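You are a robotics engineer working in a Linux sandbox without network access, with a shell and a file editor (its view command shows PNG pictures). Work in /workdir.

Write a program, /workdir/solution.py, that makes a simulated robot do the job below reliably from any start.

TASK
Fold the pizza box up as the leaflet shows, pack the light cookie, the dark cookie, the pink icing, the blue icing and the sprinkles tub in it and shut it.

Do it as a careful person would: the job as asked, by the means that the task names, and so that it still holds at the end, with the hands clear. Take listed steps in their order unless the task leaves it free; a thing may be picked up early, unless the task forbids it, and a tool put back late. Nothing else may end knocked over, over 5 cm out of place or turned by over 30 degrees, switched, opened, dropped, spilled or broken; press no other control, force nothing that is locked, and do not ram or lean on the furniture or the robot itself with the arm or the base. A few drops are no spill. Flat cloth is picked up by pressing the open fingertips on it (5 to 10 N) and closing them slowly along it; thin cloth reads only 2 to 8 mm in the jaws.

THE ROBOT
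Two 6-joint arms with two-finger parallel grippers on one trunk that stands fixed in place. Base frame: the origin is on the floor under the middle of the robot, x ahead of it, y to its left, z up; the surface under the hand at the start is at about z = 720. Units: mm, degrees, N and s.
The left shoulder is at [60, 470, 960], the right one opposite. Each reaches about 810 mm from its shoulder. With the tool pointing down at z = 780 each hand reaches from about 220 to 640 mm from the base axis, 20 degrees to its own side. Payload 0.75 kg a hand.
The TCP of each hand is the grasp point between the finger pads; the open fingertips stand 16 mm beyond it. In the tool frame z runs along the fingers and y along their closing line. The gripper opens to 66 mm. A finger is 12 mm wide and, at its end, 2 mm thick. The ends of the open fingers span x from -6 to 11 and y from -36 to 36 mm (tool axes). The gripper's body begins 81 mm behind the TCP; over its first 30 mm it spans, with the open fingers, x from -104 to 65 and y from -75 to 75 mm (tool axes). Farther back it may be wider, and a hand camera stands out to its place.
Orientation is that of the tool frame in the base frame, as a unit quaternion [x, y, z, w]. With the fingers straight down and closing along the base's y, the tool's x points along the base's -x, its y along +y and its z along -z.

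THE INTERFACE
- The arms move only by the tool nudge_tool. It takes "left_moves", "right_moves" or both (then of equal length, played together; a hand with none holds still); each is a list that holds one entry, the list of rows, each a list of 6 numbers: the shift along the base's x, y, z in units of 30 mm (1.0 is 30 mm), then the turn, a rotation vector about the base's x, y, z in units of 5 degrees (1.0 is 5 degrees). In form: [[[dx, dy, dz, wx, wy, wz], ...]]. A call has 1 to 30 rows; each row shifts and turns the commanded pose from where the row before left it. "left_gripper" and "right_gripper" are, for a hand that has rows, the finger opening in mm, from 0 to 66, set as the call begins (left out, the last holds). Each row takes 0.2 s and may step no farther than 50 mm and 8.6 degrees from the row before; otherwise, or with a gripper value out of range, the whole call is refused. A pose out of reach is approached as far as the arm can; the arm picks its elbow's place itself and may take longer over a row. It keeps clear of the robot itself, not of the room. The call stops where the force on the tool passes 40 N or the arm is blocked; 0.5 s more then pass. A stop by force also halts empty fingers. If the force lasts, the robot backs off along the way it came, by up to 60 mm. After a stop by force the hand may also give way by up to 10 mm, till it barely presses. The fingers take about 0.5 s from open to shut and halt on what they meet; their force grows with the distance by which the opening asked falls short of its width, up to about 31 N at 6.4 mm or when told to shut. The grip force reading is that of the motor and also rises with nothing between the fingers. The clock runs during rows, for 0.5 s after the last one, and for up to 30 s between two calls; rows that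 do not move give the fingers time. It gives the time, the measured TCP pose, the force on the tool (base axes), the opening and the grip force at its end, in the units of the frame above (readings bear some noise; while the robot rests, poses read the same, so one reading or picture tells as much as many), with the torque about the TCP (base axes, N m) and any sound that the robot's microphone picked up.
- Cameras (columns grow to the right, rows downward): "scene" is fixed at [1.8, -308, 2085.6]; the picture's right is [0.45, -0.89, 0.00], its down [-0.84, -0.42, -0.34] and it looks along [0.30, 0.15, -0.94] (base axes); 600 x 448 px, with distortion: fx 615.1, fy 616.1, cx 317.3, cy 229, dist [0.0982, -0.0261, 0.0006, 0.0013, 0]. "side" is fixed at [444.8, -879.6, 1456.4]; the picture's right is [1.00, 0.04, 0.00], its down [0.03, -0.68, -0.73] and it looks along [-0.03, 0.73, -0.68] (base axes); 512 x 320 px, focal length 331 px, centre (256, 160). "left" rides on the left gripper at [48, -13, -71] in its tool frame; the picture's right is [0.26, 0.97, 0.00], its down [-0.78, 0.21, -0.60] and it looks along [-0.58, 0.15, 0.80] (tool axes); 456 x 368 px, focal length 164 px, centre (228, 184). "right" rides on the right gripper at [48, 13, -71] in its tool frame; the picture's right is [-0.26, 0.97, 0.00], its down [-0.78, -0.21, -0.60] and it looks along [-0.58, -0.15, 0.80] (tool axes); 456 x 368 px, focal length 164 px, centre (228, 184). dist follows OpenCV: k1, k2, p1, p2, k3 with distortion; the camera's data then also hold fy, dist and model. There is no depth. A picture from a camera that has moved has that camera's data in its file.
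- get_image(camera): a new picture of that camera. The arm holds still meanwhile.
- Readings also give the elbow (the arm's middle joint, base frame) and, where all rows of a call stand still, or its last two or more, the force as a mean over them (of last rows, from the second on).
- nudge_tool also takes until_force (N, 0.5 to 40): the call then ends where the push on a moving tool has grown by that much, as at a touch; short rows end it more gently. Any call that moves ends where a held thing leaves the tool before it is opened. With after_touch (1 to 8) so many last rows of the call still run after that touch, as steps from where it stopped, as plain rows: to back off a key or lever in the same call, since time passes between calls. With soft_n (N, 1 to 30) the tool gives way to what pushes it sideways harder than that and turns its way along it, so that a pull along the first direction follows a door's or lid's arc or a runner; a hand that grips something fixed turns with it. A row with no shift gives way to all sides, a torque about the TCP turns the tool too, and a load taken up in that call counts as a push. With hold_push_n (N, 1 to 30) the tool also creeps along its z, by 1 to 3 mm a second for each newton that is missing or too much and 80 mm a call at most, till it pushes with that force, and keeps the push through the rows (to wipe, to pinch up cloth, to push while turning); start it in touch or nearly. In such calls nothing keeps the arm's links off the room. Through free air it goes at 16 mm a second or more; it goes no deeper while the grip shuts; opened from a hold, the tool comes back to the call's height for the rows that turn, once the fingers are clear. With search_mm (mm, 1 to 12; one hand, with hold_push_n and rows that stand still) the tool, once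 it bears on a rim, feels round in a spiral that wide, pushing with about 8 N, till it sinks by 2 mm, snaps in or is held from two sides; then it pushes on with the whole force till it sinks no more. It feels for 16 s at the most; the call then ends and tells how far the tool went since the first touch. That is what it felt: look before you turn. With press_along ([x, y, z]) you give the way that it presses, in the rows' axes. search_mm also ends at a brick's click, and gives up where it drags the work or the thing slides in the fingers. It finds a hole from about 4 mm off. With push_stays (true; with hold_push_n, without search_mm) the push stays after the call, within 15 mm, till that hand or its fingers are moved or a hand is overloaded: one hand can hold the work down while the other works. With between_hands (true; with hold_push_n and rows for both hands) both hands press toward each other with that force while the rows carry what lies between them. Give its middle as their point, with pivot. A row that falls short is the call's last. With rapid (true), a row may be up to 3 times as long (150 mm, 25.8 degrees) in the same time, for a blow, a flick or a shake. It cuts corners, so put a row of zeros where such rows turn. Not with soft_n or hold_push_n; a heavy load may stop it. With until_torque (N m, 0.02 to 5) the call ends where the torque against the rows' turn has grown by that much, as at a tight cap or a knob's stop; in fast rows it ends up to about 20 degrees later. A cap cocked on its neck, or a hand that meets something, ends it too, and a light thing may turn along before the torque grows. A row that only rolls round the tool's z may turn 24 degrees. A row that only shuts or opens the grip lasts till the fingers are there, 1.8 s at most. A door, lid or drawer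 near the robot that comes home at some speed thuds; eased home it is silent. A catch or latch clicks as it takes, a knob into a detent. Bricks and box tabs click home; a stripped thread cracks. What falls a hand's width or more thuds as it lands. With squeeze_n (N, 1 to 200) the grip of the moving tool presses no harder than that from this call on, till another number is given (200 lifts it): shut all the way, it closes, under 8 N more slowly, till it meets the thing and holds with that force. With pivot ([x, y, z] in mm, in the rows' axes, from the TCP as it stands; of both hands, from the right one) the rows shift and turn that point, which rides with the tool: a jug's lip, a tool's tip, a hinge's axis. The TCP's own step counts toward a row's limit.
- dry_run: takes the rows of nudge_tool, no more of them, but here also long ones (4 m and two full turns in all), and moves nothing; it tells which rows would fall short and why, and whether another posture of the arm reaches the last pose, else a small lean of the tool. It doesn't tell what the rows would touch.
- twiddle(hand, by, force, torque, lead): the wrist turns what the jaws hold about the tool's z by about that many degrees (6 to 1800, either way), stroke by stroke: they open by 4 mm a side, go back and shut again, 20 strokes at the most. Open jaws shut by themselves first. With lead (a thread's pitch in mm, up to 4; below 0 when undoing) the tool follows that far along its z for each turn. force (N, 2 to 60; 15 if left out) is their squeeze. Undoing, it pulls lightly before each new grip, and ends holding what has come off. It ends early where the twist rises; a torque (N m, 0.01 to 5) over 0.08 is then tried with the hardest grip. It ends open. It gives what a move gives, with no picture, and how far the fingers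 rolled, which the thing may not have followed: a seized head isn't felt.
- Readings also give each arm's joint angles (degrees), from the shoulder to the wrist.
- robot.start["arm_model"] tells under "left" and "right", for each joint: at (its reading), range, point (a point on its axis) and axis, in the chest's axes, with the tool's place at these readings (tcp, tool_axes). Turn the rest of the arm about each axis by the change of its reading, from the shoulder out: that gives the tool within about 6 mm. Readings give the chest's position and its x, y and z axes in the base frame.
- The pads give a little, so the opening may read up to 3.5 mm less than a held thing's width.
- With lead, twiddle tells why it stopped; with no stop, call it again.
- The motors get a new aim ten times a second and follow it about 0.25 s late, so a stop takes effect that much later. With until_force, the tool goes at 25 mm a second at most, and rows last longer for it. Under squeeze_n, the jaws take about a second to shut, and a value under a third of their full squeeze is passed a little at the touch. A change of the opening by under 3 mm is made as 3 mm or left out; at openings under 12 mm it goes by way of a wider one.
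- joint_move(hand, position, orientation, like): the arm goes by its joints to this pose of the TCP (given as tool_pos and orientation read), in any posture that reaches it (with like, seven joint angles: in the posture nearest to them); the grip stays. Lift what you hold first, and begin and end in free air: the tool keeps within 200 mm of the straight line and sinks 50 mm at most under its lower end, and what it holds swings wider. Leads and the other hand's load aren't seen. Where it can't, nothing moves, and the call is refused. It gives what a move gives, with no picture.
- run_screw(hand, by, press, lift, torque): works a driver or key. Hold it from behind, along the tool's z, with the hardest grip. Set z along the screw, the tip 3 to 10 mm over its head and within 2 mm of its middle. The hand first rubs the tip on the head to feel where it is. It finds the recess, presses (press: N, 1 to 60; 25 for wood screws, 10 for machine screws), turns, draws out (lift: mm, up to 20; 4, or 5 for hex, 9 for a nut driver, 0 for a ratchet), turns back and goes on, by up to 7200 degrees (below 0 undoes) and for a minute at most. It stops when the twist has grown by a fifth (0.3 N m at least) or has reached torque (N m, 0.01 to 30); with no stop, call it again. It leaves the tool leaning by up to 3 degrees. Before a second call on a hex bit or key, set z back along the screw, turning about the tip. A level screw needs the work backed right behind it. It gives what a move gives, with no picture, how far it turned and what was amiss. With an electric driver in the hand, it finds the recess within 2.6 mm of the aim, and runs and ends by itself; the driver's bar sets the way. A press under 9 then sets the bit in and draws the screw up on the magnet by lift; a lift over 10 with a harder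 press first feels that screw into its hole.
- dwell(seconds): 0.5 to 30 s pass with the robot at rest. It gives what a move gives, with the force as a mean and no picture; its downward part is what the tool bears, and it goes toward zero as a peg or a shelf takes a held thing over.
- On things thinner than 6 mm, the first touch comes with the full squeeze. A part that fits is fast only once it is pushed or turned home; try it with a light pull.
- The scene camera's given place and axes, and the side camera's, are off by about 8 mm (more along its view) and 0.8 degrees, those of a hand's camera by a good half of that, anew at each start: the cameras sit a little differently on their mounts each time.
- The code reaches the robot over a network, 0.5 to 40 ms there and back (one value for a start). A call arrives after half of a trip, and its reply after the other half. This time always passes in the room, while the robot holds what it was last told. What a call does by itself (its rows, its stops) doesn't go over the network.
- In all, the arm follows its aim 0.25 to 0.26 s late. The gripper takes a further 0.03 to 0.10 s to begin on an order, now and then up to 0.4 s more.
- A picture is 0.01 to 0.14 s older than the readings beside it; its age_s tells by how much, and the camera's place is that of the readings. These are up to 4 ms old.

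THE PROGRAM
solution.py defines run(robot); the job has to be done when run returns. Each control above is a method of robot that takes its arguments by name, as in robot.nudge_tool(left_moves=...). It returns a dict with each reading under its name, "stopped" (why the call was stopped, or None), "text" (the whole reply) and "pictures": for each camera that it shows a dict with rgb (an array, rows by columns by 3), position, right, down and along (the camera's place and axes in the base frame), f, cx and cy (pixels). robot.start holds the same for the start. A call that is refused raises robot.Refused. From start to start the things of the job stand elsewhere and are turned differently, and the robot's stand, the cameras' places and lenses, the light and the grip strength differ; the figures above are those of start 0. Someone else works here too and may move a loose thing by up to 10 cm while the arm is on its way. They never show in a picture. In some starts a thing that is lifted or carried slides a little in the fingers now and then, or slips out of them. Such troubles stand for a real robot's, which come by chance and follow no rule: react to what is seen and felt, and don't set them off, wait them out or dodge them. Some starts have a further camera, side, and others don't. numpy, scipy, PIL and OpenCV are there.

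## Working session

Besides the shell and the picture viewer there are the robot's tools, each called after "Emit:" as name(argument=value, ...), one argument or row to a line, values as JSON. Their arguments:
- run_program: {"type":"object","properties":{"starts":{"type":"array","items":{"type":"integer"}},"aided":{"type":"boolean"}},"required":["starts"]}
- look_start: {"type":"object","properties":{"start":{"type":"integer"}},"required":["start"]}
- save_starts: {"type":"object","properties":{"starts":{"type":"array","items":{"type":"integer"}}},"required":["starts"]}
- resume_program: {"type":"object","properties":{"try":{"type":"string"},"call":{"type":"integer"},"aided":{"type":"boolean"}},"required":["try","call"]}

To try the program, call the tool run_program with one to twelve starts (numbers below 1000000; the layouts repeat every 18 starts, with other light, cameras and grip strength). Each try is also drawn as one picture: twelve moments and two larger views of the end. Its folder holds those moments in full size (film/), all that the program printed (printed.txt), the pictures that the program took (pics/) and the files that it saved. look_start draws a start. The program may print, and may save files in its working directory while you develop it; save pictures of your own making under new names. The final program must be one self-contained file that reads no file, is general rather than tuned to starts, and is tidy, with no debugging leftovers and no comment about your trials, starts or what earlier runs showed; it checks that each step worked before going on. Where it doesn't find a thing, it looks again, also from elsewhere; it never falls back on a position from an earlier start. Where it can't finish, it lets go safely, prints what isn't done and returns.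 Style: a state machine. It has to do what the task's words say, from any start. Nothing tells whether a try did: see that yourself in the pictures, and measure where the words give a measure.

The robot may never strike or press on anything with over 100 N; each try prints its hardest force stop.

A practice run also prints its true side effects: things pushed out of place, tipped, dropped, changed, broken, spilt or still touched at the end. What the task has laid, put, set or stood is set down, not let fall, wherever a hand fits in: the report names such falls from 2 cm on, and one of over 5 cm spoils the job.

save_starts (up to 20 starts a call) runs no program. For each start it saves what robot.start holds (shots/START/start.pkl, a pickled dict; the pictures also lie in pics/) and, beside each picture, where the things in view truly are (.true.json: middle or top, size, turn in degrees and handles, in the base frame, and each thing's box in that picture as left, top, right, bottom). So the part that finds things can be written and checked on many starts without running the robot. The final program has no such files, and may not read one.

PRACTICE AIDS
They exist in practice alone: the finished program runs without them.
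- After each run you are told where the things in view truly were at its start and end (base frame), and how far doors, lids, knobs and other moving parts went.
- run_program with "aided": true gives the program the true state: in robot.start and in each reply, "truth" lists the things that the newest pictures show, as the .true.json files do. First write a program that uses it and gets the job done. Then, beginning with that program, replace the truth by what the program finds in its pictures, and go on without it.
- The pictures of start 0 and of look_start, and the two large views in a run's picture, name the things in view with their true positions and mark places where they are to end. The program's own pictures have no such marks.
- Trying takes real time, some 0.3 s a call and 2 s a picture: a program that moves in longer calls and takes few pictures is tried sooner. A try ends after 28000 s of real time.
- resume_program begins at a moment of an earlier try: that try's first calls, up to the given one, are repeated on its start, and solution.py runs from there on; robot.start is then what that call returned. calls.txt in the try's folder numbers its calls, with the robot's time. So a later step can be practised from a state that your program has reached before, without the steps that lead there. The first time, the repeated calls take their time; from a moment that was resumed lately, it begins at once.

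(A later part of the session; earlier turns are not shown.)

```bash
cd /workdir && cat src/a_geometry.py src/b_arm.py src/c_card.py
```

```text
"""Fold a pizza box from its flat blank, pack five things from the tray into it and shut it.

The robot first calibrates its arms and cameras on the flat blank. From then on a hinged model of
the card is fitted to the pictures after every action, and a state machine picks the next action
from what it sees. Units are mm, degrees, N and s.
"""
from collections import Counter, namedtuple
from contextlib import suppress

import cv2
import numpy as np
from scipy.spatial.transform import Rotation


# ---------------------------------------------------------------------------------------- geometry

X, Y, Z = np.eye(3)
TABLE = 720.
DOWN = np.diag([-1., 1., -1.])


class Trouble(Exception):
    """An action went otherwise than planned."""


class Unreachable(Trouble):
    """An action can't be done with the work where it lies."""


class Slipped(Trouble):
    """What the fingers held has left them."""


def vec(*values):
    return np.array(values, float)


def unit(v):
    return v / np.linalg.norm(v, axis=-1, keepdims=True)


def cos_sin(angle):
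    return np.cos(np.radians(angle)), np.sin(np.radians(angle))


def turn(v):
    """The rotation matrix of a rotation vector."""
    return cv2.Rodrigues(np.radians(v))[0]


def turn_of(R):
    """The rotation vector of a rotation matrix."""
    return np.degrees(Rotation.from_matrix(R).as_rotvec())


def tool_axes(closing, pointing):
    """The orientation of a hand whose fingers point and close along these directions."""
    z = unit(pointing)
    y = unit(closing - z * (closing @ z))
    return np.c_[np.cross(y, z), y, z]


def slide(direction):
    """The twist of a shift by one millimetre."""
    return np.r_[direction, 0, 0, 0]


def spin(axis, point):
    """The twist of a turn by one degree about an axis through a point."""
    return np.radians(np.r_[np.cross(point, axis), axis])


def freedoms(R, point):
    """The six twists along and about the axes of a frame."""
    return [slide(axis) for axis in R.T] + [spin(axis, point) for axis in R.T]


# ---------------------------------------------------------------------------------------- the arms
# A pose is (the point between the fingertips, the tool's axes). An arm's fault is the errors of its
# six joints' zeros, then the shift and the turn of its foot.

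SHOULDER = {'left': vec(60, 470, 960), 'right': vec(60, -470, 960)}
JOINT_SIGN = {'left': vec(-1, 1, 1, -1, 1, -1), 'right': np.ones(6)}
UPPER_ARM, FOREARM, HAND = vec(59.62, 0, 299.98), 300., 199.8
TIP = vec(4, 0, 16)
FAULTLESS = np.zeros(12)
FLANGE = np.array([[0, 0, 1], [0, 1, 0], [-1, 0, 0.]])
LOWEST, HIGHEST = vec(-170, -100, 5, -170, 12, -172), vec(170, 67, 170, 170, 123, 172)
HULL = vec((0, 33, 0, 20), (0, -33, 0, 20), (-4, 70, -106, 22), (-4, -70, -106, 22), (-94, 0, -111, 35),
           (51, 0, -101, 32), (-4, 0, -146, 45), (-4, 0, -216, 40))     # balls round the hand: x, y, z, radius
HEADROOM = {'left': 20, 'right': -14}               # of the hand's body over the table; the left works over the tray
SAG = vec(0, .15, .13, .45, .45, 0)                 # degrees per N m of gravity
GIVE = vec(.35, .1, .11, .35, .5, 2.)               # degrees per N m of push
FRICTION = vec(.18, .45, .55, .22, .3, .25)         # degrees by which a moving joint trails


def links(hand, q, fault=FAULTLESS):
    """The pose at these joint readings, a point on each joint's axis, and the axes."""
    q, shoulder = q + fault[:6], SHOULDER[hand] + fault[6:9]
    waist = turn(fault[9:]) @ turn(q[0] * Z)
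    upper = waist @ turn(q[1] * Y)
    fore = upper @ turn((q[2] - 90) * Y)
    rolled = fore @ turn(q[3] * X)
    flange = rolled @ turn(q[4] * Y) @ turn(q[5] * X)
    elbow = shoulder + upper @ UPPER_ARM
    wrist = elbow + FOREARM * fore[:, 0]
    R = flange @ FLANGE
    return ((wrist + R @ (TIP + HAND * Z), R), np.array([shoulder] * 2 + [elbow] + [wrist] * 3),
            np.array([waist[:, 2], upper[:, 1], fore[:, 1], fore[:, 0], rolled[:, 1], flange[:, 0]]))


def joints_for(hand, pose, fault):
    """The joint readings that give a pose, or None where it is out of reach."""
    foot = turn(fault[9:]).T
    R = foot @ pose[1]
    wrist = foot @ (pose[0] - SHOULDER[hand] - fault[6:9]) - R @ (TIP + HAND * Z)
    out, span, upper = np.hypot(*wrist[:2]), np.linalg.norm(wrist), np.linalg.norm(UPPER_ARM)
    if not 100 < span < upper + FOREARM:
        return None
    rise = np.arctan2(wrist[2], out) + np.arccos((upper ** 2 + span ** 2 - FOREARM ** 2) / (2 * upper * span))
    waist, shoulder, pitch = np.degrees([np.arctan2(wrist[1], wrist[0]), np.arctan2(UPPER_ARM[2], UPPER_ARM[0]) - rise,
                                         np.arctan2(upper * np.sin(rise) - wrist[2], out - upper * np.cos(rise))])
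    M = (turn(waist * Z) @ turn(pitch * Y)).T @ R @ FLANGE.T
    bends = np.arctan2(M[1, 0], -M[2, 0]), np.arccos(np.clip(M[0, 0], -1, 1)), np.arctan2(M[0, 1], M[0, 2])
    return vec(waist, shoulder, pitch + 90 - shoulder, *np.degrees(bends)) - fault[:6]


def weight_torques(hand, q):
    """What the arm's own weight puts on each joint, in N m."""
    (_, R), points, axes = links(hand, q)
    shoulder, elbow, wrist = points[1:4]
    masses = ((.8, .3 * shoulder + .7 * elbow), (.8, .65 * elbow + .35 * wrist), (.32, .15 * elbow + .85 * wrist),
              (.41, wrist + 50 * R[:, 2]), (.45, wrist + 110 * R[:, 2] - 12 * R[:, 0]))
    torques = np.zeros(6)
    for last, (mass, centre) in enumerate(masses, 2):
        torques[:last] += (np.cross(centre - points[:last], -9.81e-3 * mass * Z) * axes[:last]).sum(1)
    return torques


def hull(pose):
    """The middles of the balls that enclose the hand."""
    return pose[0] + HULL[:, :3] @ pose[1].T


def shifted(pose, shift):
    return pose[0] + shift, pose[1]


def drawn_back(pose, distance):
    """The pose moved back along the fingers."""
    return shifted(pose, -distance * pose[1][:, 2])


def blend(first, last, share):
    """The pose that lies this share of the way between two."""
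    return first[0] + share * (last[0] - first[0]), turn(share * turn_of(last[1] @ first[1].T)) @ first[1]


def between(first, last, count):
    return [blend(first, last, share) for share in np.linspace(0, 1, count)]


class Arm:
    """Moves one hand, making up for its joints' zero errors, their sag and their friction."""

    def __init__(self, robot, hand, fault):
        self.robot, self.hand, self.fault, self.reading = robot, hand, fault, robot.start
        self.longer, self.clicks = 0., 0
        self.resume()

    def resume(self):
        """Takes the arm's measured posture as its aim."""
        self.q, self.way, self.trim, self.push = self.joints, np.zeros(6), np.zeros(6), np.zeros(3)
        self.command = links(self.hand, self.feed())[0]

    @property
    def joints(self):
        return np.delete(self.reading[self.hand + '_joint angles'], 2) * JOINT_SIGN[self.hand]

    @property
    def gap(self):
        return self.reading[self.hand + '_finger_gap']

    @property
    def pose(self):
        return self.pose_at(self.joints)

    @property
    def aim(self):
        return self.pose_at(self.q)

    def pose_at(self, q):
        return drawn_back(links(self.hand, q, self.fault)[0], -self.longer)

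    def joints_at(self, pose):
        return joints_for(self.hand, drawn_back(pose, self.longer), self.fault)

    def margin(self, pose):
        """How far a pose is from the joints' limits and from the robot's frame; below 0 it can't be had."""
        q = self.joints_at(pose)
        if q is None:
            return -99.
        x, y, z = hull(pose).T
        too_low = TABLE + HEADROOM[self.hand] - (z - HULL[:, 3])[2:].min()
        if too_low > 0:
            return -too_low / 2
        beam = np.hypot(np.maximum(x - 150, 0), np.maximum(z - 833, 0)) - 30
        pedestal = np.hypot(x - 60, y - SHOULDER[self.hand][1]) - 110
        trunk = np.hypot(np.maximum(x - 120, 0), np.maximum(abs(y) - 80, 0)) - 30
        return min((q - LOWEST).min(), (HIGHEST - q).min(), (np.array([beam, pedestal, trunk]) - HULL[:, 3]).min() / 2)

    def easiest(self, plan, styles, allowed=lambda poses: True, least=1, enough=22):
        """The style for which the arm best reaches all the poses of plan(*style), and those poses."""
        best = None
        for style in styles:
            poses = plan(*style)
            if all(self.margin(pose) > least for pose in poses) and allowed(poses):
                best, least = (style, poses), min(map(self.margin, poses))
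                if least > enough:
                    break
        if best is None:
            raise Unreachable(f'the {self.hand} hand finds no way to reach the work')
        return best

    def solve(self, pose):
        if self.margin(pose) < -3:
            raise Trouble(f'the {self.hand} hand cannot reach {pose[0].round()}')
        return self.joints_at(pose)

    def feed(self):
        """The joint angles to ask for so that the arm comes to rest at its aim, with its push."""
        (tip, _), points, axes = links(self.hand, self.q)
        weight = weight_torques(self.hand, self.q)
        friction = FRICTION + vec(0, .085 * abs(weight[1]), 0, 0, 0, 0)
        push = np.cross(axes, tip - points) @ self.push / 1000
        return self.q - SAG * weight + friction * self.way + GIVE * push + self.trim

    def note(self, reading):
        self.reading = reading
        self.clicks += sum(line.count('click') for line in reading['text'].splitlines() if line.startswith('heard'))
        if reading['stopped']:
            self.resume()
            if 'left the tool' in reading['stopped']:
                raise Slipped(f'the {self.hand} hand has lost its hold')
            raise Trouble(f'the {self.hand} hand was stopped')

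    def jump(self, pose):
        """Goes through free air by the joints."""
        q = self.solve(pose)
        self.q, self.way, self.trim, self.push = q, np.sign(q - self.joints), np.zeros(6), np.zeros(3)
        asked = self.feed()
        tip, R = self.command = links(self.hand, asked)[0]
        self.note(self.robot.joint_move(
            hand=self.hand, position=(tip - R @ TIP).tolist(), orientation=Rotation.from_matrix(R).as_quat().tolist(),
            like=np.insert(asked * JOINT_SIGN[self.hand], 2, 0).tolist()))

    def rows(self):
        """The rows that lead from the last command to the present aim."""
        (tip, R), (last_tip, last_R) = links(self.hand, self.feed())[0], self.command
        shift, swing = tip - last_tip - (R - last_R) @ TIP, turn_of(R @ last_R.T)
        count = int(max(np.linalg.norm(shift) / 49, np.linalg.norm(swing) / 8.5)) + 1
        self.command = tip, R
        return [(np.r_[shift / 30, swing / 5] / count).tolist()] * count

    def send(self, rows, gap=None, squeeze=200):
        grip = {} if gap is None else {self.hand + '_gripper': float(gap), 'squeeze_n': squeeze}
        for k in range(0, len(rows), 30):
            self.note(self.robot.nudge_tool(**{self.hand + '_moves': [rows[k:k + 30]]}, **grip))

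    def follow(self, poses, push=None, gap=None):
        """Goes through the poses, while its push (N, a vector) changes evenly to the one given."""
        postures = [self.solve(pose) for pose in poses]
        pushes = np.linspace(self.push, self.push if push is None else push, len(poses) + 1)[1:]
        rows = []
        for q, self.push in zip(postures, pushes):
            self.q, self.way = q, np.clip(self.way + (q - self.q) / .05, -1, 1)
            rows += self.rows()
        self.send(rows, gap)

    def line(self, pose, step=25, swing=6, **more):
        """Goes straight to a pose and slows down at the end."""
        here = self.aim
        count = int(max(np.linalg.norm(pose[0] - here[0]) / step, np.linalg.norm(turn_of(pose[1] @ here[1].T)) / swing)) + 1
        shares = np.r_[1:count, count - .35, count - .08, count] / count if count > 1 else [1]
        self.follow([blend(here, pose, share) for share in shares], **more)

    def shift(self, shift, **more):
        self.line(shifted(self.aim, shift), **more)

    def press(self, push):
        self.follow([self.aim], push)

    def bear(self, push):
        """Keeps up a push by following the work as it yields."""
        way, pose, sunk = unit(push), self.aim, 0.
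        for _ in range(2):
            self.follow([shifted(pose, sunk * way)], push)
            sunk = np.clip(sunk + (self.pose[0] - self.aim[0]) @ way, 0, 9)

    def grip(self, gap, rows=2, squeeze=200):
        self.send([[0.] * 6] * rows, gap, squeeze)

    def hold(self, seconds):
        self.note(self.robot.dwell(seconds=seconds))

    def settle(self):
        """Works off what the joints still lack of their aim."""
        for _ in range(3):
            miss = self.q - self.joints
            off = abs(miss) > .12 * vec(1, 1, 1, 2, 2, 4)
            if not off.any():
                return
            self.trim += np.where(off & (np.sign(miss) == np.sign(self.way)), .8 * miss, 0)
            self.way = np.where(off, np.sign(miss), self.way)
            self.send(self.rows())


# ---------------------------------------------------------------------------------------- the card

NEAR, FAR = 1, -1       # the box's two sides, along its x axis
BACK, FRONT = 1, -1     # its two ends, along its y axis
HALF_THICKNESS = 1.5
WALL, LID, FLAP = 48.2, 182.3, 41
HALF_WIDTH = 91.5
SIDES = [('side', NEAR), ('side', FAR)]
EARS = [('ear', side, end) for end in (FRONT, BACK) for side in (NEAR, FAR)]
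CHAINS = ['front', 'ridge', 'inner'], ['back', 'lid']


def blank_parts():
    """name: (parent, point on the crease, direction away from the parent, outline) on the flat blank."""
    def whole(*half):
        return list(half) + [(-x, y) for x, y in half[::-1]]

    def handed(side, *outline):
        return [(side * x, y) for x, y in outline][::side]

    parts = {
        'base': (None, (0, 0), (0, 0), whole((91.5, -96.5), (91.5, 96.5))),
        'front': ('base', (0, -96.5), (0, -1), whole((91.5, -144.7), (91.5, -96.5))),
        'ridge': ('front', (0, -144.7), (0, -1), whole((88, -151.3), (91.5, -144.7))),
        'inner': ('ridge', (0, -151.3), (0, -1),
                  whole((33, -199), (33, -202), (66, -202), (66, -199), (86, -199), (88, -151.3))),
        'back': ('base', (0, 96.5), (0, 1), whole((91.5, 96.5), (91.5, 144.7))),
        'lid': ('back', (0, 144.7), (0, 1), whole((86.6, 144.7), (86.6, 327))),
        'flap': ('lid', (0, 327), (0, 1), whole((80, 327), (68, 368))),
    }
    for side in (NEAR, FAR):
        parts['side', side] = ('base', (side * 91.5, 0), (side, 0),
                               handed(side, (91.5, -93.3), (139.5, -93.3), (139.5, 93.3), (91.5, 93.3)))
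        parts['ear', side, FRONT] = (('side', side), (0, -93.3), (0, -1),
                                     handed(side, (94.5, -93.3), (94.5, -155), (126, -155), (137, -137), (137, -93.3)))
        parts['ear', side, BACK] = (('side', side), (0, 93.3), (0, 1),
                                    handed(side, (137, 93.3), (137, 131), (126, 149), (94.5, 149), (94.5, 93.3)))
        parts['wing', side] = ('lid', (side * 86.6, 0), (side, 0),
                               handed(side, (86.6, 149), (100, 158), (113, 173), (125, 195), (125, 306), (86.6, 320)))
    return parts


class Blank:
    """The flat blank: its parts, a map of them, and points along their cut edges and creases."""
    CORNER = vec(-150, -215)

    def __init__(self):
        parts = blank_parts()
        self.names = list(parts)
        self.parent = [self.names.index(p[0] or 'base') for p in parts.values()]
        self.crease = np.array([(*p[1], 0) for p in parts.values()], float)
        self.axis = np.cross([(*p[2], 0) for p in parts.values()], Z)
        self.carries = np.eye(len(parts), dtype=bool)
        for k in range(len(parts) - 1, 0, -1):
            self.carries[self.parent[k]] |= self.carries[k]
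        self.map = np.full((600, 300), -1, np.int16)
        for k, (*_, outline) in enumerate(parts.values()):
            cv2.fillPoly(self.map, [np.round(outline - self.CORNER).astype(np.int32)], k)
        marks = []
        for k, (*_, outline) in enumerate(parts.values()):
            for a, b in zip(np.array(outline), np.roll(outline, -1, 0)):
                length, along = np.linalg.norm(b - a), unit(b - a)
                out = vec(along[1], -along[0])
                for s in np.linspace(3, length - 3, int(length / 5.5)) if length > 11 else ():
                    beside = self.part_at(a + s * along + 1.8 * out)
                    in_slit = abs(a[0]) == abs(b[0]) == 94.5
                    if not in_slit and (beside < 0 or (k and beside == self.parent[k])):
                        marks.append((*(a + s * along), 0, *along, 0, k, beside >= 0))
        marks = np.array(marks)
        self.point, self.along = marks[:, :3], marks[:, 3:6]
        self.part, self.fold = marks[:, 6].astype(int), marks[:, 7] > 0

    def part_at(self, points):
        cell = np.clip(np.round(points - self.CORNER), 0, (299, 599)).astype(int)
        return self.map[cell[..., 1], cell[..., 0]]


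BLANK = Blank()


class Crease:
    """A crease: a point on it, the way its part points when flat, and the way that it folds."""

    def __init__(self, origin, out, up):
        self.origin, self.out, self.up, self.axis = origin, out, up, np.cross(out, up)

    def ray(self, angle):
        cos, sin = cos_sin(angle)
        return cos * self.out + sin * self.up

    def at(self, out, up, angle=0):
        """A point that turns with the part: so far along it, and so far off its inner face."""
        return self.origin + out * self.ray(angle) + up * self.ray(angle + 90)

    def hand(self, tip, lean, tilt=0, flip=1):
        """A pose closing across the crease: leaning about it, tilted along it, and either way round."""
        return tip, turn(tilt * self.ray(lean)) @ tool_axes(flip * self.ray(lean), -self.ray(lean + 90))


class Box:
    """Where the card lies (x, y, yaw) and how far each of its creases is folded."""

    def __init__(self, values):
        self.values = np.array(values, float)
        self.middle, self.yaw = vec(*self.values[:2], TABLE), self.values[2]
        self.axes = turn(self.yaw * Z)
        R, origin = [self.axes], [self.middle + HALF_THICKNESS * Z]
        for parent, crease, axis, angle in zip(BLANK.parent[1:], BLANK.crease[1:], BLANK.axis[1:], self.values[3:]):
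            R.append(R[parent] @ turn(angle * axis))
            origin.append(origin[parent] + (R[parent] - R[-1]) @ crease)
        self.R, self.origin = np.array(R), np.array(origin)

    @property
    def slope(self):
        """How steeply the back wall and the lid rise together."""
        return self['back'] + self['lid'] * LID / (LID + WALL)

    @property
    def can_rest(self):
        """Whether the card could stay like this: only what is locked in keeps a tight fold."""
        fold = self['ridge'] + self['inner']
        return (fold > 150 if self['front'] > 72 else fold < 122) and (self['lid'] > 72) == (self['back'] > 72)

    @property
    def flap_edge(self):
        """The y and z of the free edge of the lid's flap, in the box's frame."""
        return ((self.crease('flap').at(FLAP, 0, self['flap']) - self.middle) @ self.axes)[1:]

    @staticmethod
    def flat(x, y, yaw):
        return Box(np.r_[x, y, yaw, np.zeros(len(BLANK.names) - 1)])

    @staticmethod
    def index(name):
        return BLANK.names.index(name) + 2

    def __getitem__(self, name):
        return self.values[self.index(name)]

    def with_angles(self, angles):
        values = self.values.copy()
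        for name, angle in angles.items():
            values[self.index(name)] = angle
        return Box(values)

    def sloped(self, slope):
        return self.with_angles({'back': slope, 'lid': 0})

    def placed(self, x, y, yaw):
        return Box(np.r_[x, y, yaw, self.values[3:]])

    def at(self, *point):
        """A point given in the box's frame, whose origin is on the table under the base's middle."""
        return self.middle + self.axes @ vec(*point)

    def crease(self, name, along=0):
        """A part's crease, with its origin at this place along it (as on the flat blank)."""
        k = BLANK.names.index(name)
        R, origin = self.R[BLANK.parent[k]], self.origin[BLANK.parent[k]]
        return Crease(origin + R @ (BLANK.crease[k] + along * abs(BLANK.axis[k])), R @ np.cross(Z, BLANK.axis[k]), R[:, 2])

    def points(self):
        """Points along all of its edges."""
        return self.origin[BLANK.part] + np.einsum('nij,nj->ni', self.R[BLANK.part], BLANK.point)

    def twists(self):
        """How the card moves with each of the values."""
        creases = [spin(R @ axis, origin + R @ crease)
                   for R, origin, axis, crease in zip(self.R, self.origin, BLANK.axis, BLANK.crease)]
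        return np.array([slide(X), slide(Y), spin(Z, self.middle)] + creases[1:])

    def slots_behind(self, points, eye):
        """Which of the points the eye sees against the dark slots in the base."""
        floor = points + (points - eye) * (points[:, 2:] - self.origin[0, 2]) / np.maximum(eye[2] - points[:, 2:], 1)
        x, y, _ = ((floor - self.middle) @ self.axes).T
        return (abs(abs(x) - 49.5) < 19) & (abs(y + 89.5) < 4.5)

    def hides(self, points, eye):
        """Which of the points some part of the card hides from the eye."""
        near = (points[None] - self.origin[:, None]) @ self.R
        far = (eye - self.origin)[:, None] @ self.R
        crosses = (near[..., 2] * far[..., 2] < 0) & (abs(near[..., 2]) > 2)
        share = near[..., 2:] / np.where(crosses[..., None], near[..., 2:] - far[..., 2:], 1)
        hit = BLANK.part_at((near + share * (far - near))[..., :2])
        return (crosses & (hit == np.arange(len(self.R))[:, None])).any(0)
```

```bash
cd /workdir && cat src/e_bench.py src/h_states.py dev/harness.py
```

```text
# ---------------------------------------------------------------------------------------- looking and getting about

PARKED = {'left': (vec(350, 330, 985), DOWN), 'right': (vec(400, -680, 950), DOWN)}


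def gazing(target, R, distance):
    """The pose from which the hand's camera sees a target, clear of the fingers, at this distance."""
    return target - R @ (vec(44, 0, -87) + distance * unit(vec(-.15, 0, 1))), R


class Bench:
    """The two arms, the cameras and what is known of the card."""

    def __init__(self, robot):
        self.robot, self.rig = robot, Rig(robot.start)
        self.left, self.right = (Arm(robot, hand, self.rig.values[Rig.FAULT[hand]]) for hand in ('left', 'right'))
        self.box = Box.flat(400, -250, 180)
        self.stale, self.unsure, self.outcomes, self.trust = False, [], [{}], 99
        self.troubles, self.tray = 0, None

    def view(self, camera):
        arm = {'left': self.left, 'right': self.right}.get(camera)
        if arm:
            arm.grip(66, rows=1)
        return View(self.rig, camera, self.robot.get_image(camera=camera)['pictures'][camera], arm and arm.joints)

    def room(self, pose):
        """How far the hand would be from the card and from whatever is low on the table."""
        balls = hull(pose)
        to_card = np.linalg.norm(balls[:, None] - self.box.points(), axis=2).min(1)
        return (np.minimum(to_card, balls[:, 2] - TABLE - 25) - HULL[:, 3]).min()

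    def body_room(self, pose):
        """How far the hand's body, without its fingers, would be from the card."""
        return (np.linalg.norm(hull(pose)[2:, None] - self.box.points(), axis=2).min(1) - HULL[2:, 3]).min()

    def travel(self, arm, pose, detour=True):
        """Takes an empty hand to a pose in free air, over the top of the card; if need be, by way of a point high in between."""
        here = arm.aim
        needed = min(20, self.room(here) - 3, self.room(pose) - 3)
        for rise, fall in sorted(grid(*[np.arange(0, 241, 40)] * 2), key=sum):
            start, end = shifted(here, rise * Z), shifted(pose, fall * Z)
            if min(arm.margin(start) + 99 * (rise == 0), arm.margin(end)) < -3:
                continue
            way = np.linspace(arm.joints_at(start) if rise else arm.q, arm.joints_at(end), 16)
            if min(self.room(arm.pose_at(q)) for q in way) > needed:
                break
        else:
            if not detour:
                raise Trouble(f'the {arm.hand} hand finds no free way')
            self.travel(arm, (vec(*(here[0] + pose[0])[:2] / 2, TABLE + 320), DOWN), False)
            return self.travel(arm, pose, False)
        if rise:
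            arm.line(start, step=45)
        try:
            arm.jump(end)
        except self.robot.Refused:
            for q in way[3::4]:
                arm.jump(arm.pose_at(q))
        if fall:
            arm.line(pose, step=45)

    def park(self, arm):
        self.travel(arm, PARKED[arm.hand])

    def stations(self, arm, count):
        """A short tour of widely different postures from which the hand's camera sees the flat blank."""
        poses = []
        for y, distance, heading, tilt, way in grid((-130, 60, 250), (200, 290), np.arange(0, 360, 45), (0, 25, 45),
                                                    np.arange(0, 360, 60)):
            pose = gazing(self.box.at(0, y, 0), turn(tilt * vec(*cos_sin(way), 0)) @ turn(heading * Z) @ DOWN, distance)
            if arm.margin(pose) > 10 and self.room(pose) > 40 and (hull(pose)[:, 0] + HULL[:, 3]).max() < 600:
                poses.append(pose)
        q = np.array([arm.joints_at(pose) for pose in poses]) * vec(3, 2, 2, 1, 2, .7)
        chosen = [np.linalg.norm(q - q.mean(0), axis=1).argmin()]
        while len(chosen) < count:
            chosen.append(np.linalg.norm(q[:, None] - q[chosen], axis=2).min(1).argmax())
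        tour = [chosen.pop(0)]
        while chosen:
            tour.append(chosen.pop(np.linalg.norm(q[chosen] - q[tour[-1]], axis=1).argmin()))
        return [poses[k] for k in tour]

    def feel_fingers(self):
        """Finds the right hand's true length by touching the blank, away from the shoulder, where the arm yields enough."""
        def plan(x, y, heading):
            return [(vec(x, y, TABLE + z), turn(heading * Z) @ DOWN) for z in (70, 12)]

        arm, heights = self.right, []
        arm.grip(0)
        places = np.array([self.box.at(x, y, 0)[:2] for x, y in grid((0, 60, -60), (-120, -40, 40, 120, 220))])
        places = places[places[:, 0] > 290]
        for reach in (430, 370):
            order = abs(np.linalg.norm(places - SHOULDER[arm.hand][:2], axis=1) - reach).argsort()
            _, (above, near) = arm.easiest(plan, [(*places[k], heading) for k in order[:3] for heading in (0, 45, -45)])
            self.travel(arm, above)
            arm.line(near)
            for depth in (11, 13, 15, 17):
                arm.line(shifted(near, -depth * Z), step=5)
                if arm.pose[0][2] > arm.aim[0][2] + 4:
                    break
            heights.append(arm.pose[0][2] - TABLE - 2 * HALF_THICKNESS)
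            arm.line(above)
        arm.longer += np.mean(heights)
        self.stale = True

    def look(self):
        """Finds the card anew; where creases have been worked on, the right hand's camera looks from two ends."""
        arm, views = self.right, []
        lid_work = any(BLANK.carries[BLANK.names.index('back'), BLANK.names.index(name)] for name in self.unsure)
        x = 50 * np.mean([name[1] for name in self.unsure if isinstance(name, tuple)] or [0])
        y = 170 if lid_work and self.box.slope < 70 else 0
        guesses = [Box(values) for values in np.unique(
            [self.box.with_angles(angles).values for angles in [{}] + self.outcomes * bool(self.unsure)], axis=0)]
        distance = max(270, max(guess.points()[:, 2].max() for guess in guesses) - TABLE + 130)
        for tilt in ((30, -30), (15, -38), (38, -15))[self.troubles % 3] if self.unsure else ():
            def plan(lean, heading):
                R = turn(tilt * self.box.axes[:, 0]) @ turn((self.box.yaw + 180 + heading) * Z) @ turn(lean * Y) @ DOWN
                return [gazing(self.box.at(x, y, 25 + y / 4), R, distance)]
            self.travel(arm, arm.easiest(plan, grid((0, -15, 15), (0, 25, -25, 60, -60)), enough=10)[1][0])
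            views.append(self.view('right'))
        self.park(arm)
        views.insert(0, self.view('scene'))
        box = max((track(guess, views, self.unsure, self.trust) for guess in guesses), key=lambda box: support(box, views))
        if agreement(box, views) < .5:
            self.unsure = BLANK.names[1:]
            raise Trouble('the card is not to be seen as expected')
        self.box, self.stale, self.unsure = box, False, []

    def expect(self, *outcomes):
        """Notes how an action on some creases should leave them, and how else it may turn out."""
        self.box, self.outcomes = self.box.with_angles(outcomes[0]), list(outcomes)
        self.doubt(99)

    def doubt(self, trust=6):
        """Has the next look go into the creases that were last worked on, with this much trust in their outcome."""
        self.unsure = [name for name in BLANK.names if name in self.outcomes[0] or name in self.unsure]
        self.stale, self.trust = True, trust

    def strayed(self):
        """How far the scene shows the card from where it is taken to be, in x, y and yaw."""
        return (track(self.box, [self.view('scene')]).values - self.box.values)[:3]

    def likeness(self):
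        """How well the scene bears out that the card lies on the table, wherever that is."""
        views = [self.view('scene')]
        return agreement(track(self.box, views), views)

    def approach(self, arm, pose, gap):
        """Goes to the pose from which an action begins, and makes sure that the card has not been moved."""
        arm.grip(gap, rows=1)
        self.travel(arm, pose)
        self.stale = True
        if np.linalg.norm(self.strayed() * (1, 1, 2)) > 5:
            raise Trouble('the card has been moved')

    def pin(self):
        """The left hand holds the box down by the ridge of its front wall."""
        def plan(pitch, roll, x, heading):
            pointing = self.box.axes @ turn(heading * Z) @ vec(0, *cos_sin(-pitch))
            on = self.box.at(x, -92, 50), tool_axes(np.cross(pointing, Z), pointing) @ turn(roll * Z)
            return [shifted(on, 45 * Z), on]

        arm = self.left
        _, (above, on) = arm.easiest(plan, grid((52, 45), (0, 90, -90), (0, 30, 60), (10, -10, 30, -30)))
        self.approach(arm, above, 0)
        arm.line(on, step=15)
        arm.press(-10 * Z)

    def unpin(self):
        self.left.shift(45 * Z, push=0 * Z)
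        self.park(self.left)



# ---------------------------------------------------------------------------------------- the state machine
# Where the right arm best reaches each piece of work: the box's x, y and yaw.

FOR_SIDES, FOR_FRONT = vec(405, -325, 162), vec(412, -385, 187)
FOR_WING, FOR_FLAP = {FAR: vec(365, -222, 167), NEAR: vec(405, -205, 190)}, vec(402, -205, 187)
FOR_PACKING, FOR_HANDOVER, FOR_LID = vec(365, -30, 183), vec(390, -260, 183), vec(370, -150, 183)
ASIDE = vec((0, 0, 0), (15, -15, 6), (-15, -15, -6), (-15, 15, 6), (15, 15, -6))


class Job(Shutter):
    """Each state looks at its part of the job. It acts on it and comes again, or hands on to the next state."""
    TRIES = {'survey': 10, 'sides': 44, 'ears': 32, 'front_wall': 24, 'back_wall': 12, 'wings': 20, 'flap': 12,
             'packing': 50, 'lid': 20}

    def __init__(self, robot):
        super().__init__(robot)
        self.state, self.visits, self.goes, self.misses = 'survey', Counter(), Counter(), Counter()

    def run(self):
        while self.state != 'done':
            self.visits[self.state] += 1
            if self.visits[self.state] > self.TRIES[self.state]:
                self.give_up()
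                return
            self.step()

    def step(self):
        try:
            if self.stale:
                self.look()
            self.state = getattr(self, self.state)() or self.state
        except (Trouble, self.robot.Refused) as trouble:
            print(f'{self.state}: {trouble}')
            self.visits[self.state] += 2
            self.troubles += 1
            if self.state != 'survey':
                self.doubt()
            self.let_go()

    def let_go(self):
        """Frees both hands after trouble."""
        for arm in (self.right, self.left):
            for move in (lambda: self.put_back(arm), lambda: arm.grip(min(arm.gap + 22 * (arm.gap > .8), 66), rows=3),
                         lambda: arm.line(drawn_back(arm.aim, 50), push=0 * Z), lambda: self.park(arm)):
                try:
                    if np.linalg.norm(arm.aim[0] - PARKED[arm.hand][0]) > 40:
                        move()
                except (Trouble, self.robot.Refused):
                    arm.resume()

    def give_up(self):
        self.let_go()
        states = list(self.TRIES)
        print('Not done:', ', '.join(states[states.index(self.state):]))

    def clear_of_tray(self, place):
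        return place - Y * max(0, self.box.placed(*place).points()[:, 1].max() + 10 - self.tray[:, 1].min())

    def work(self, place, action, *args):
        """Does an action if the card is in reach and about at this place; else slides it there, or a little aside."""
        task, off = (action, *args), self.clear_of_tray(place) - self.box.values[:3]
        if np.hypot(*off[:2]) < 40 and abs(off[2]) < 12:
            try:
                action(*args)
                self.goes[task] += 1
                return
            except Unreachable:
                place = place + ASIDE[self.misses[task] % len(ASIDE)]
                self.misses[task] += 1
        self.move_card(self.clear_of_tray(place))

    def survey(self):
        """Finds the blank and calibrates both arms and the cameras on it."""
        self.rig.values[:] = 0
        for arm in (self.left, self.right):
            arm.jump(PARKED[arm.hand])
        views = [self.view('scene')]
        self.box = find_blank(views[0])
        for arm, count in ((self.right, 13), (self.left, 9)):
            for pose in self.stations(arm, count + self.troubles):
                self.travel(arm, pose)
                views.append(self.view(arm.hand))
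            self.park(arm)
        if abs(find_blank(self.view('scene')).values - self.box.values).max() > 2:
            raise Trouble('the blank has been moved')
        self.box, good = calibrate(self.box, views)
        if len(good) < .75 * len(views):
            raise Trouble('the views of the blank disagree')
        self.tray = find_tray(views[0])
        self.feel_fingers()
        return 'sides'

    def tries(self, *task):
        return self.goes[task] + self.misses[task] // 2

    def started(self, side):
        """Whether a side wall is off the table. A small angle hardly shows, so a stroke that held is trusted for two goes."""
        return self.box['side', side] > 23 or self.goes[self.lift_side, side] < 2 * self.strokes[side]

    def sides(self):
        for side in (NEAR, FAR):
            angle = self.box['side', side]
            if angle < 63:
                return self.work(FOR_SIDES, self.lift_side if self.started(side) else self.start_side, side)
            if side not in self.firm or angle < (85, 84, 83, 81, 78)[min(self.tries(self.stand_side, side), 4)]:
                return self.work(FOR_SIDES, self.stand_side, side)
        return 'ears'

    def ears(self):
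        for ear in EARS:
            if self.box[ear] < (83 if self.tries(self.fold_ear, *ear[1:]) < 3 else 70):
                return self.work(FOR_FRONT, self.fold_ear, *ear[1:])
        return 'front_wall'

    def front_wall(self):
        front, fold = self.box['front'], self.box['ridge'] + self.box['inner']
        if self.tabs > 1 or (front > 80 and fold > 150):
            if self.tabs < 2 and self.tries(self.seat_tabs) < 3:
                self.work(FOR_FRONT, self.seat_tabs)
            elif not self.level:
                self.work(FOR_FRONT, self.level_ridge)
            else:
                return 'back_wall'
        elif fold > 45:
            self.tabs = 0
            self.work(FOR_FRONT, self.lock_front)
        elif front > 40:
            self.work(FOR_FRONT, self.roll_front)
        elif front > 15:
            self.work(FOR_FRONT, self.raise_front)
        else:
            self.work(FOR_FRONT, self.tip_over, FRONT)

    def back_wall(self):
        if self.box.slope > 12:
            return 'wings'
        self.work(FOR_FRONT, self.tip_over, BACK)

    def wings(self):
        low = [side for side in (FAR, NEAR) if self.box['wing', side] < 76]
        if not low:
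            return 'flap'
        self.work(FOR_WING[low[0]], self.fold_wing, low[0])

    def flap(self):
        if self.box['flap'] > 50:
            return 'packing'
        self.work(FOR_FLAP, self.fold_flap)

    def packing(self):
        self.find_things()
        loose = [thing for thing in THINGS if not self.packed(thing)]
        if not loose and not self.fallen:
            return 'lid'
        thing = self.lifted if self.fallen or self.lifted in loose else loose[0]
        self.work(FOR_PACKING if self.tray[:, 1].min() > 32 else FOR_HANDOVER, self.pack, thing)

    def lid(self):
        closure, (y, z) = self.box['back'] + self.box['lid'], self.box.flap_edge
        if closure < 150:
            if self.box['flap'] < 56 and closure < 80 and self.tries(self.fold_flap) < self.shuttings + 2:
                self.work(FOR_FLAP, self.fold_flap)
            else:
                self.work(FOR_LID, self.shut_lid)
        elif self.things_show():
            self.expect(UPRIGHT, AJAR)
        elif y < -91 and z > 31:
            self.work(FOR_LID, self.lift_lid)
        elif not self.pressed or closure < 175:
            self.press_lid()
        else:
            return 'done'


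def run(robot):
    Job(robot).run()


# ======================================================================== DEV HARNESS
import pickle, glob, time, os, sys
np.set_printoptions(suppress=True, precision=1, linewidth=220)
TNAME = {'front': 'front wall', 'ridge': 'wall top', 'inner': 'inner wall', 'back': 'back wall', 'lid': 'lid', 'flap': 'lid flap'}
for _s, _w in ((NEAR, 'right'), (FAR, 'left')):
    TNAME['side', _s] = _w + ' side'; TNAME['wing', _s] = _w + ' lid wing'
    TNAME['ear', _s, FRONT] = _w + ' front ear'; TNAME['ear', _s, BACK] = _w + ' back ear'
def short(n): return n[:2] if isinstance(n, str) else n[0][0] + 'NF'[n[1] < 0] + ('' if len(n) < 3 else 'bf'[n[2] < 0])
import builtins
def print(*a, file=None, **k):
    if file is not None: return builtins.print(*a, file=file, **k)
    with open('log.txt', 'a') as fh: builtins.print(*a, file=fh, **k)
class Dev:
    truth, fresh, views, gauge, clock, calls, items = {}, {}, [], None, 0., 0, {}
def true_values():
    T = Dev.fresh
    if 'pizza box' not in T: return None
    m = {'right side': (91.5, 0), 'left side': (-91.5, 0), 'front wall': (0, -96.5), 'back wall': (0, 96.5)}
    pa = [(0, 0)] + [v for k, v in m.items() if 'pizza box ' + k in T]
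    pb = [T['pizza box']['centre'][:2]] + [T['pizza box ' + k]['pivot'][:2] for k in m if 'pizza box ' + k in T]
    pa, pb = np.array(pa, float), np.array(pb); H = (pa - pa.mean(0)).T @ (pb - pb.mean(0))
    yaw = np.degrees(np.arctan2(H[0, 1] - H[1, 0], H[0, 0] + H[1, 1])) % 360 if len(pa) > 2 else T['pizza box']['yaw'] % 360
    c = pb.mean(0) - turn(yaw * Z)[:2, :2] @ pa.mean(0)
    return np.r_[c, yaw, [Dev.truth.get('pizza box ' + TNAME[n], {}).get('now', 0.) for n in BLANK.names[1:]]]
def gauged(v):
    if Dev.gauge is None or v is None: return v
    mine, true = Dev.gauge; v = v.copy(); d = mine[2] - true[2]
    v[:2] = mine[:2] + turn(d * Z)[:2, :2] @ (v[:2] - true[:2]); v[2] += d
    return v
def pack_pic(p): return {**p, 'rgb': cv2.imencode('.png', np.ascontiguousarray(p['rgb']))[1]}
def record(job, kind, expected, names, views):
    t = gauged(true_values())
    with open('looks.pkl', 'ab') as f:
        pickle.dump(dict(kind=kind, state=job.state, clock=Dev.clock, calls=Dev.calls, expected=expected, names=names, truth=t, raw=true_values(),
                         seen=list(Dev.fresh), things=dict(Dev.fresh), got=job.box.values.copy(), rig=job.rig.values.copy(), nominal=job.rig.nominal, views=views), f)
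    return t
Dev.verbose = None
def peek(what, hand):
    if what is True: return ''
    cam, *names = what; Dev.fresh = {}; Dev.job.robot.get_image(camera=cam or hand); t = gauged(true_values())
    return ' '.join(f'{short(n)}={Dev.truth["pizza box " + TNAME[n]]["now"]:.0f}' + '?' * ('pizza box ' + TNAME[n] not in Dev.fresh) for n in names) + ('' if t is None else f' d{(t[:3] - Dev.job.box.values[:3]).round().astype(int)} t{Dev.fresh["pizza box"].get("tilt")} z{Dev.fresh["pizza box"]["centre"][2]}')
def say(*a): print(f'{Dev.clock:.0f}s#{Dev.calls}', *a)
def patch(cls, name):
    def deco(g):
        f = getattr(cls, name); setattr(cls, name, lambda s, *a, **k: g(f, s, *a, **k))
    return deco
@patch(Bench, 'view')
def _(f, s, camera):
    v = f(s, camera); Dev.views.append((camera, pack_pic(Dev.picture), v.joints)); return v
@patch(Bench, 'look')
def _(f, s, *a, **k):
    expected, names, Dev.views, Dev.fresh = s.box.values.copy(), list(s.unsure), [], {}
    out = f(s, *a, **k); t = record(s, 'look', expected, names, Dev.views)
    if t is None:
        print('   saw', (s.box.values[:3] - expected[:3]), *[f'{short(n)}={s.box[n]:.0f}' for n in names]); return out
    e = s.box.values - t
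    bad = [n for n in BLANK.names[1:] if n in names or abs(e[Box.index(n)]) > 4]
    print('   moved', (t[:3] - expected[:3]).round().astype(int), 'err', e[:3], *[f'{short(n)}={t[Box.index(n)]:.0f}({e[Box.index(n)]:+.0f})' for n in bad])
    if USE_TRUTH:
        v = s.box.values.copy(); v[3:] = t[3:]
        if abs(e[:2]).max() > 6 or abs(e[2]) > 2: v[:3] = t[:3]
        s.box = Box(v)
    return out
@patch(Bench, 'approach')
def _(f, s, arm, pose, gap):
    expected, Dev.views, Dev.fresh = s.box.values.copy(), [], {}
    try: return f(s, arm, pose, gap)
    finally:
        if EXTRA and not Dev.views: s.view(arm.hand); s.view('scene')
        if Dev.views: record(s, 'approach', expected, [], Dev.views)
@patch(Job, 'survey')
def _(f, s):
    Dev.views, Dev.fresh = [], {}; out = f(s); t = true_values()
    record(s, 'survey', s.box.values.copy(), [], Dev.views)
    if t is not None: Dev.gauge = s.box.values[:3].copy(), t[:3]
    say('survey', s.box.values[:3], None if t is None else s.box.values[:3] - t[:3], 'longer', round(s.right.longer, 1)); return out
for _n in LOUD:
    @patch(Job, _n)
    def _(f, s, *a, _n=_n, **k):
        say(_n, *[x.name if isinstance(x, Thing) else x.hand if isinstance(x, Arm) else x for x in a if isinstance(x, (Thing, Arm)) or np.size(x) < 4]); old = Dev.verbose; Dev.verbose = VERBOSE.get(_n, old)
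        try: return f(s, *a, **k)
        finally: Dev.verbose = old
def true_place(thing):
    t = Dev.truth.get(thing.name)
    if t is None or Dev.gauge is None: return None
    return np.r_[gauged(np.r_[t['centre'][:2], 0.])[:2], t['centre'][2]]
@patch(Job, 'find_things')
def _(f, s):
    Dev.views, Dev.fresh = [], {}
    try: f(s)
    finally: record(s, 'things', s.box.values.copy(), [], Dev.views)
    out = []
    for th in THINGS:
        p = true_place(th); q = s.places[th]
        out.append(th.name[:2] + ('' if not s.packed(th) else str(((q - s.box.middle) @ s.box.axes)[:2].round().astype(int)))
                   + ('' if p is None else f'e{(q - p + th.height / 2 * Z).round().astype(int)}' + (f"T{Dev.truth[th.name].get('tilt')}" if Dev.truth[th.name].get('tilt') else '')))
    print('   things', *out)
@patch(Job, 'take_thing')
def _(f, s, arm, thing, R):
    try: floor = f(s, arm, thing, R)
    finally:
        p = true_place(thing)
        print('   took tilt', round(np.degrees(np.arccos(-R[2, 2]))), 'gap', arm.gap, 'off', None if p is None else ((arm.pose[0] - p) @ R)[:2].round(1), 'z', round(arm.pose[0][2] - TABLE, 1))
    return floor
def snapshot(job):
    d = {k: v for k, v in job.__dict__.items() if k not in ('robot', 'left', 'right', 'rig', 'box', 'places', 'taken_at', 'goes', 'misses', 'lifted')}
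    d['named'] = {t.name: p for t, p in job.places.items()}, job.lifted and job.lifted.name
    arms = {a.hand: {k: v for k, v in a.__dict__.items() if k not in ('robot', 'fault', 'reading')} for a in (job.left, job.right)}
    return dict(job=d, arms=arms, rig=(job.rig.values, job.rig.nominal), box=job.box.values, dev=(Dev.truth, Dev.gauge, Dev.calls),
                key=(Dev.clock, Dev.last['left_tool_pos'], Dev.last['right_tool_pos']))
def restore(job, r):
    for fn in sorted(glob.glob('/workdir/runs/*/state.pkl'))[::-1]:
        with open(fn, 'rb') as f:
            while True:
                try: S = pickle.load(f)
                except Exception: break
                if not isinstance(S, dict) or 'key' not in S: break
                c, l, rr = S['key']
                FORCE = globals().get('FROM')
                if (FORCE[0] in fn and S['dev'][2] == FORCE[1]) if FORCE else abs(c - r['clock']) < .25 and np.allclose(l, r['left_tool_pos'], atol=1) and np.allclose(rr, r['right_tool_pos'], atol=1):
                    job.__dict__.update(S['job']); job.rig.values[:], job.rig.nominal = S['rig']; job.box = Box(S['box'])
                    job.visits = Counter(); N = {t.name: t for t in THINGS}; pl, li = S['job'].get('named', ({}, None))
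                    job.places, job.lifted = {N[n]: p for n, p in pl.items()}, N.get(li); job.fallen = bool(job.fallen)
                    for a in (job.left, job.right): a.__dict__.update(S['arms'][a.hand])
                    Dev.truth, Dev.gauge, Dev.calls = S['dev']; print('restored', fn.split('/')[-2], c, job.state); return
    print('NOT restored'); raise SystemExit
@patch(Job, 'step')
def _(f, s):
    with open('state.pkl', 'ab') as fh: pickle.dump(snapshot(s), fh)
    with open('steps.txt', 'a') as fh: print(Dev.calls, Dev.clock, s.state, file=fh)
    if s.state == STOP_AT:
        if s.stale: s.look()
        s.state = 'done'; return
    f(s)
def run(robot):
    Dev.last, Dev.clock = robot.start, robot.start['clock']
    for n in ('nudge_tool', 'joint_move', 'dwell', 'get_image'):
        def g(_f=getattr(robot, n), _n=n, **k):
            r = _f(**k); Dev.calls += 1; Dev.clock = r.get('clock', Dev.clock)
            if 'left_tool_pos' in r: Dev.last = r
            if _n == 'get_image':
                Dev.picture = r['pictures'][k['camera']]; T = {t['name']: t for t in r.get('truth') or []}; Dev.fresh.update(T); Dev.truth.update(T)
            if Dev.verbose and _n == 'nudge_tool':
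                for a in (Dev.job.left, Dev.job.right):
                    if a.hand + '_moves' in k:
                        p = a.pose_at(np.delete(r[a.hand + '_joint angles'], 2) * JOINT_SIGN[a.hand])[0]; B = Dev.job.box
                        say(a.hand[0], ((p - B.middle) @ B.axes).round().astype(int), 'e', ((p - a.aim[0]) @ B.axes).round().astype(int), 'F', (r[a.hand + '_ft_force'] @ B.axes).round().astype(int),
                            'g', k.get(a.hand + '_gripper', ''), r[a.hand + '_finger_gap'], r[a.hand + '_finger_force'], peek(Dev.verbose, a.hand))
            if r.get('stopped'): say('STOP', str(r['stopped'])[15:90]); print(Dev.calls, r['text'], file=open('stops.txt', 'a'))
            for l in r['text'].split('\n'):
                if l.startswith('heard'): say(l[:70])
            return r
        setattr(robot, n, g)
    job = Dev.job = Job(robot)
    if robot.start['clock'] > .5: restore(job, robot.start)
    t0 = time.process_time()
    try: MAIN(job)
    finally: say('end', job.state, 'cpu', round(time.process_time() - t0))
```

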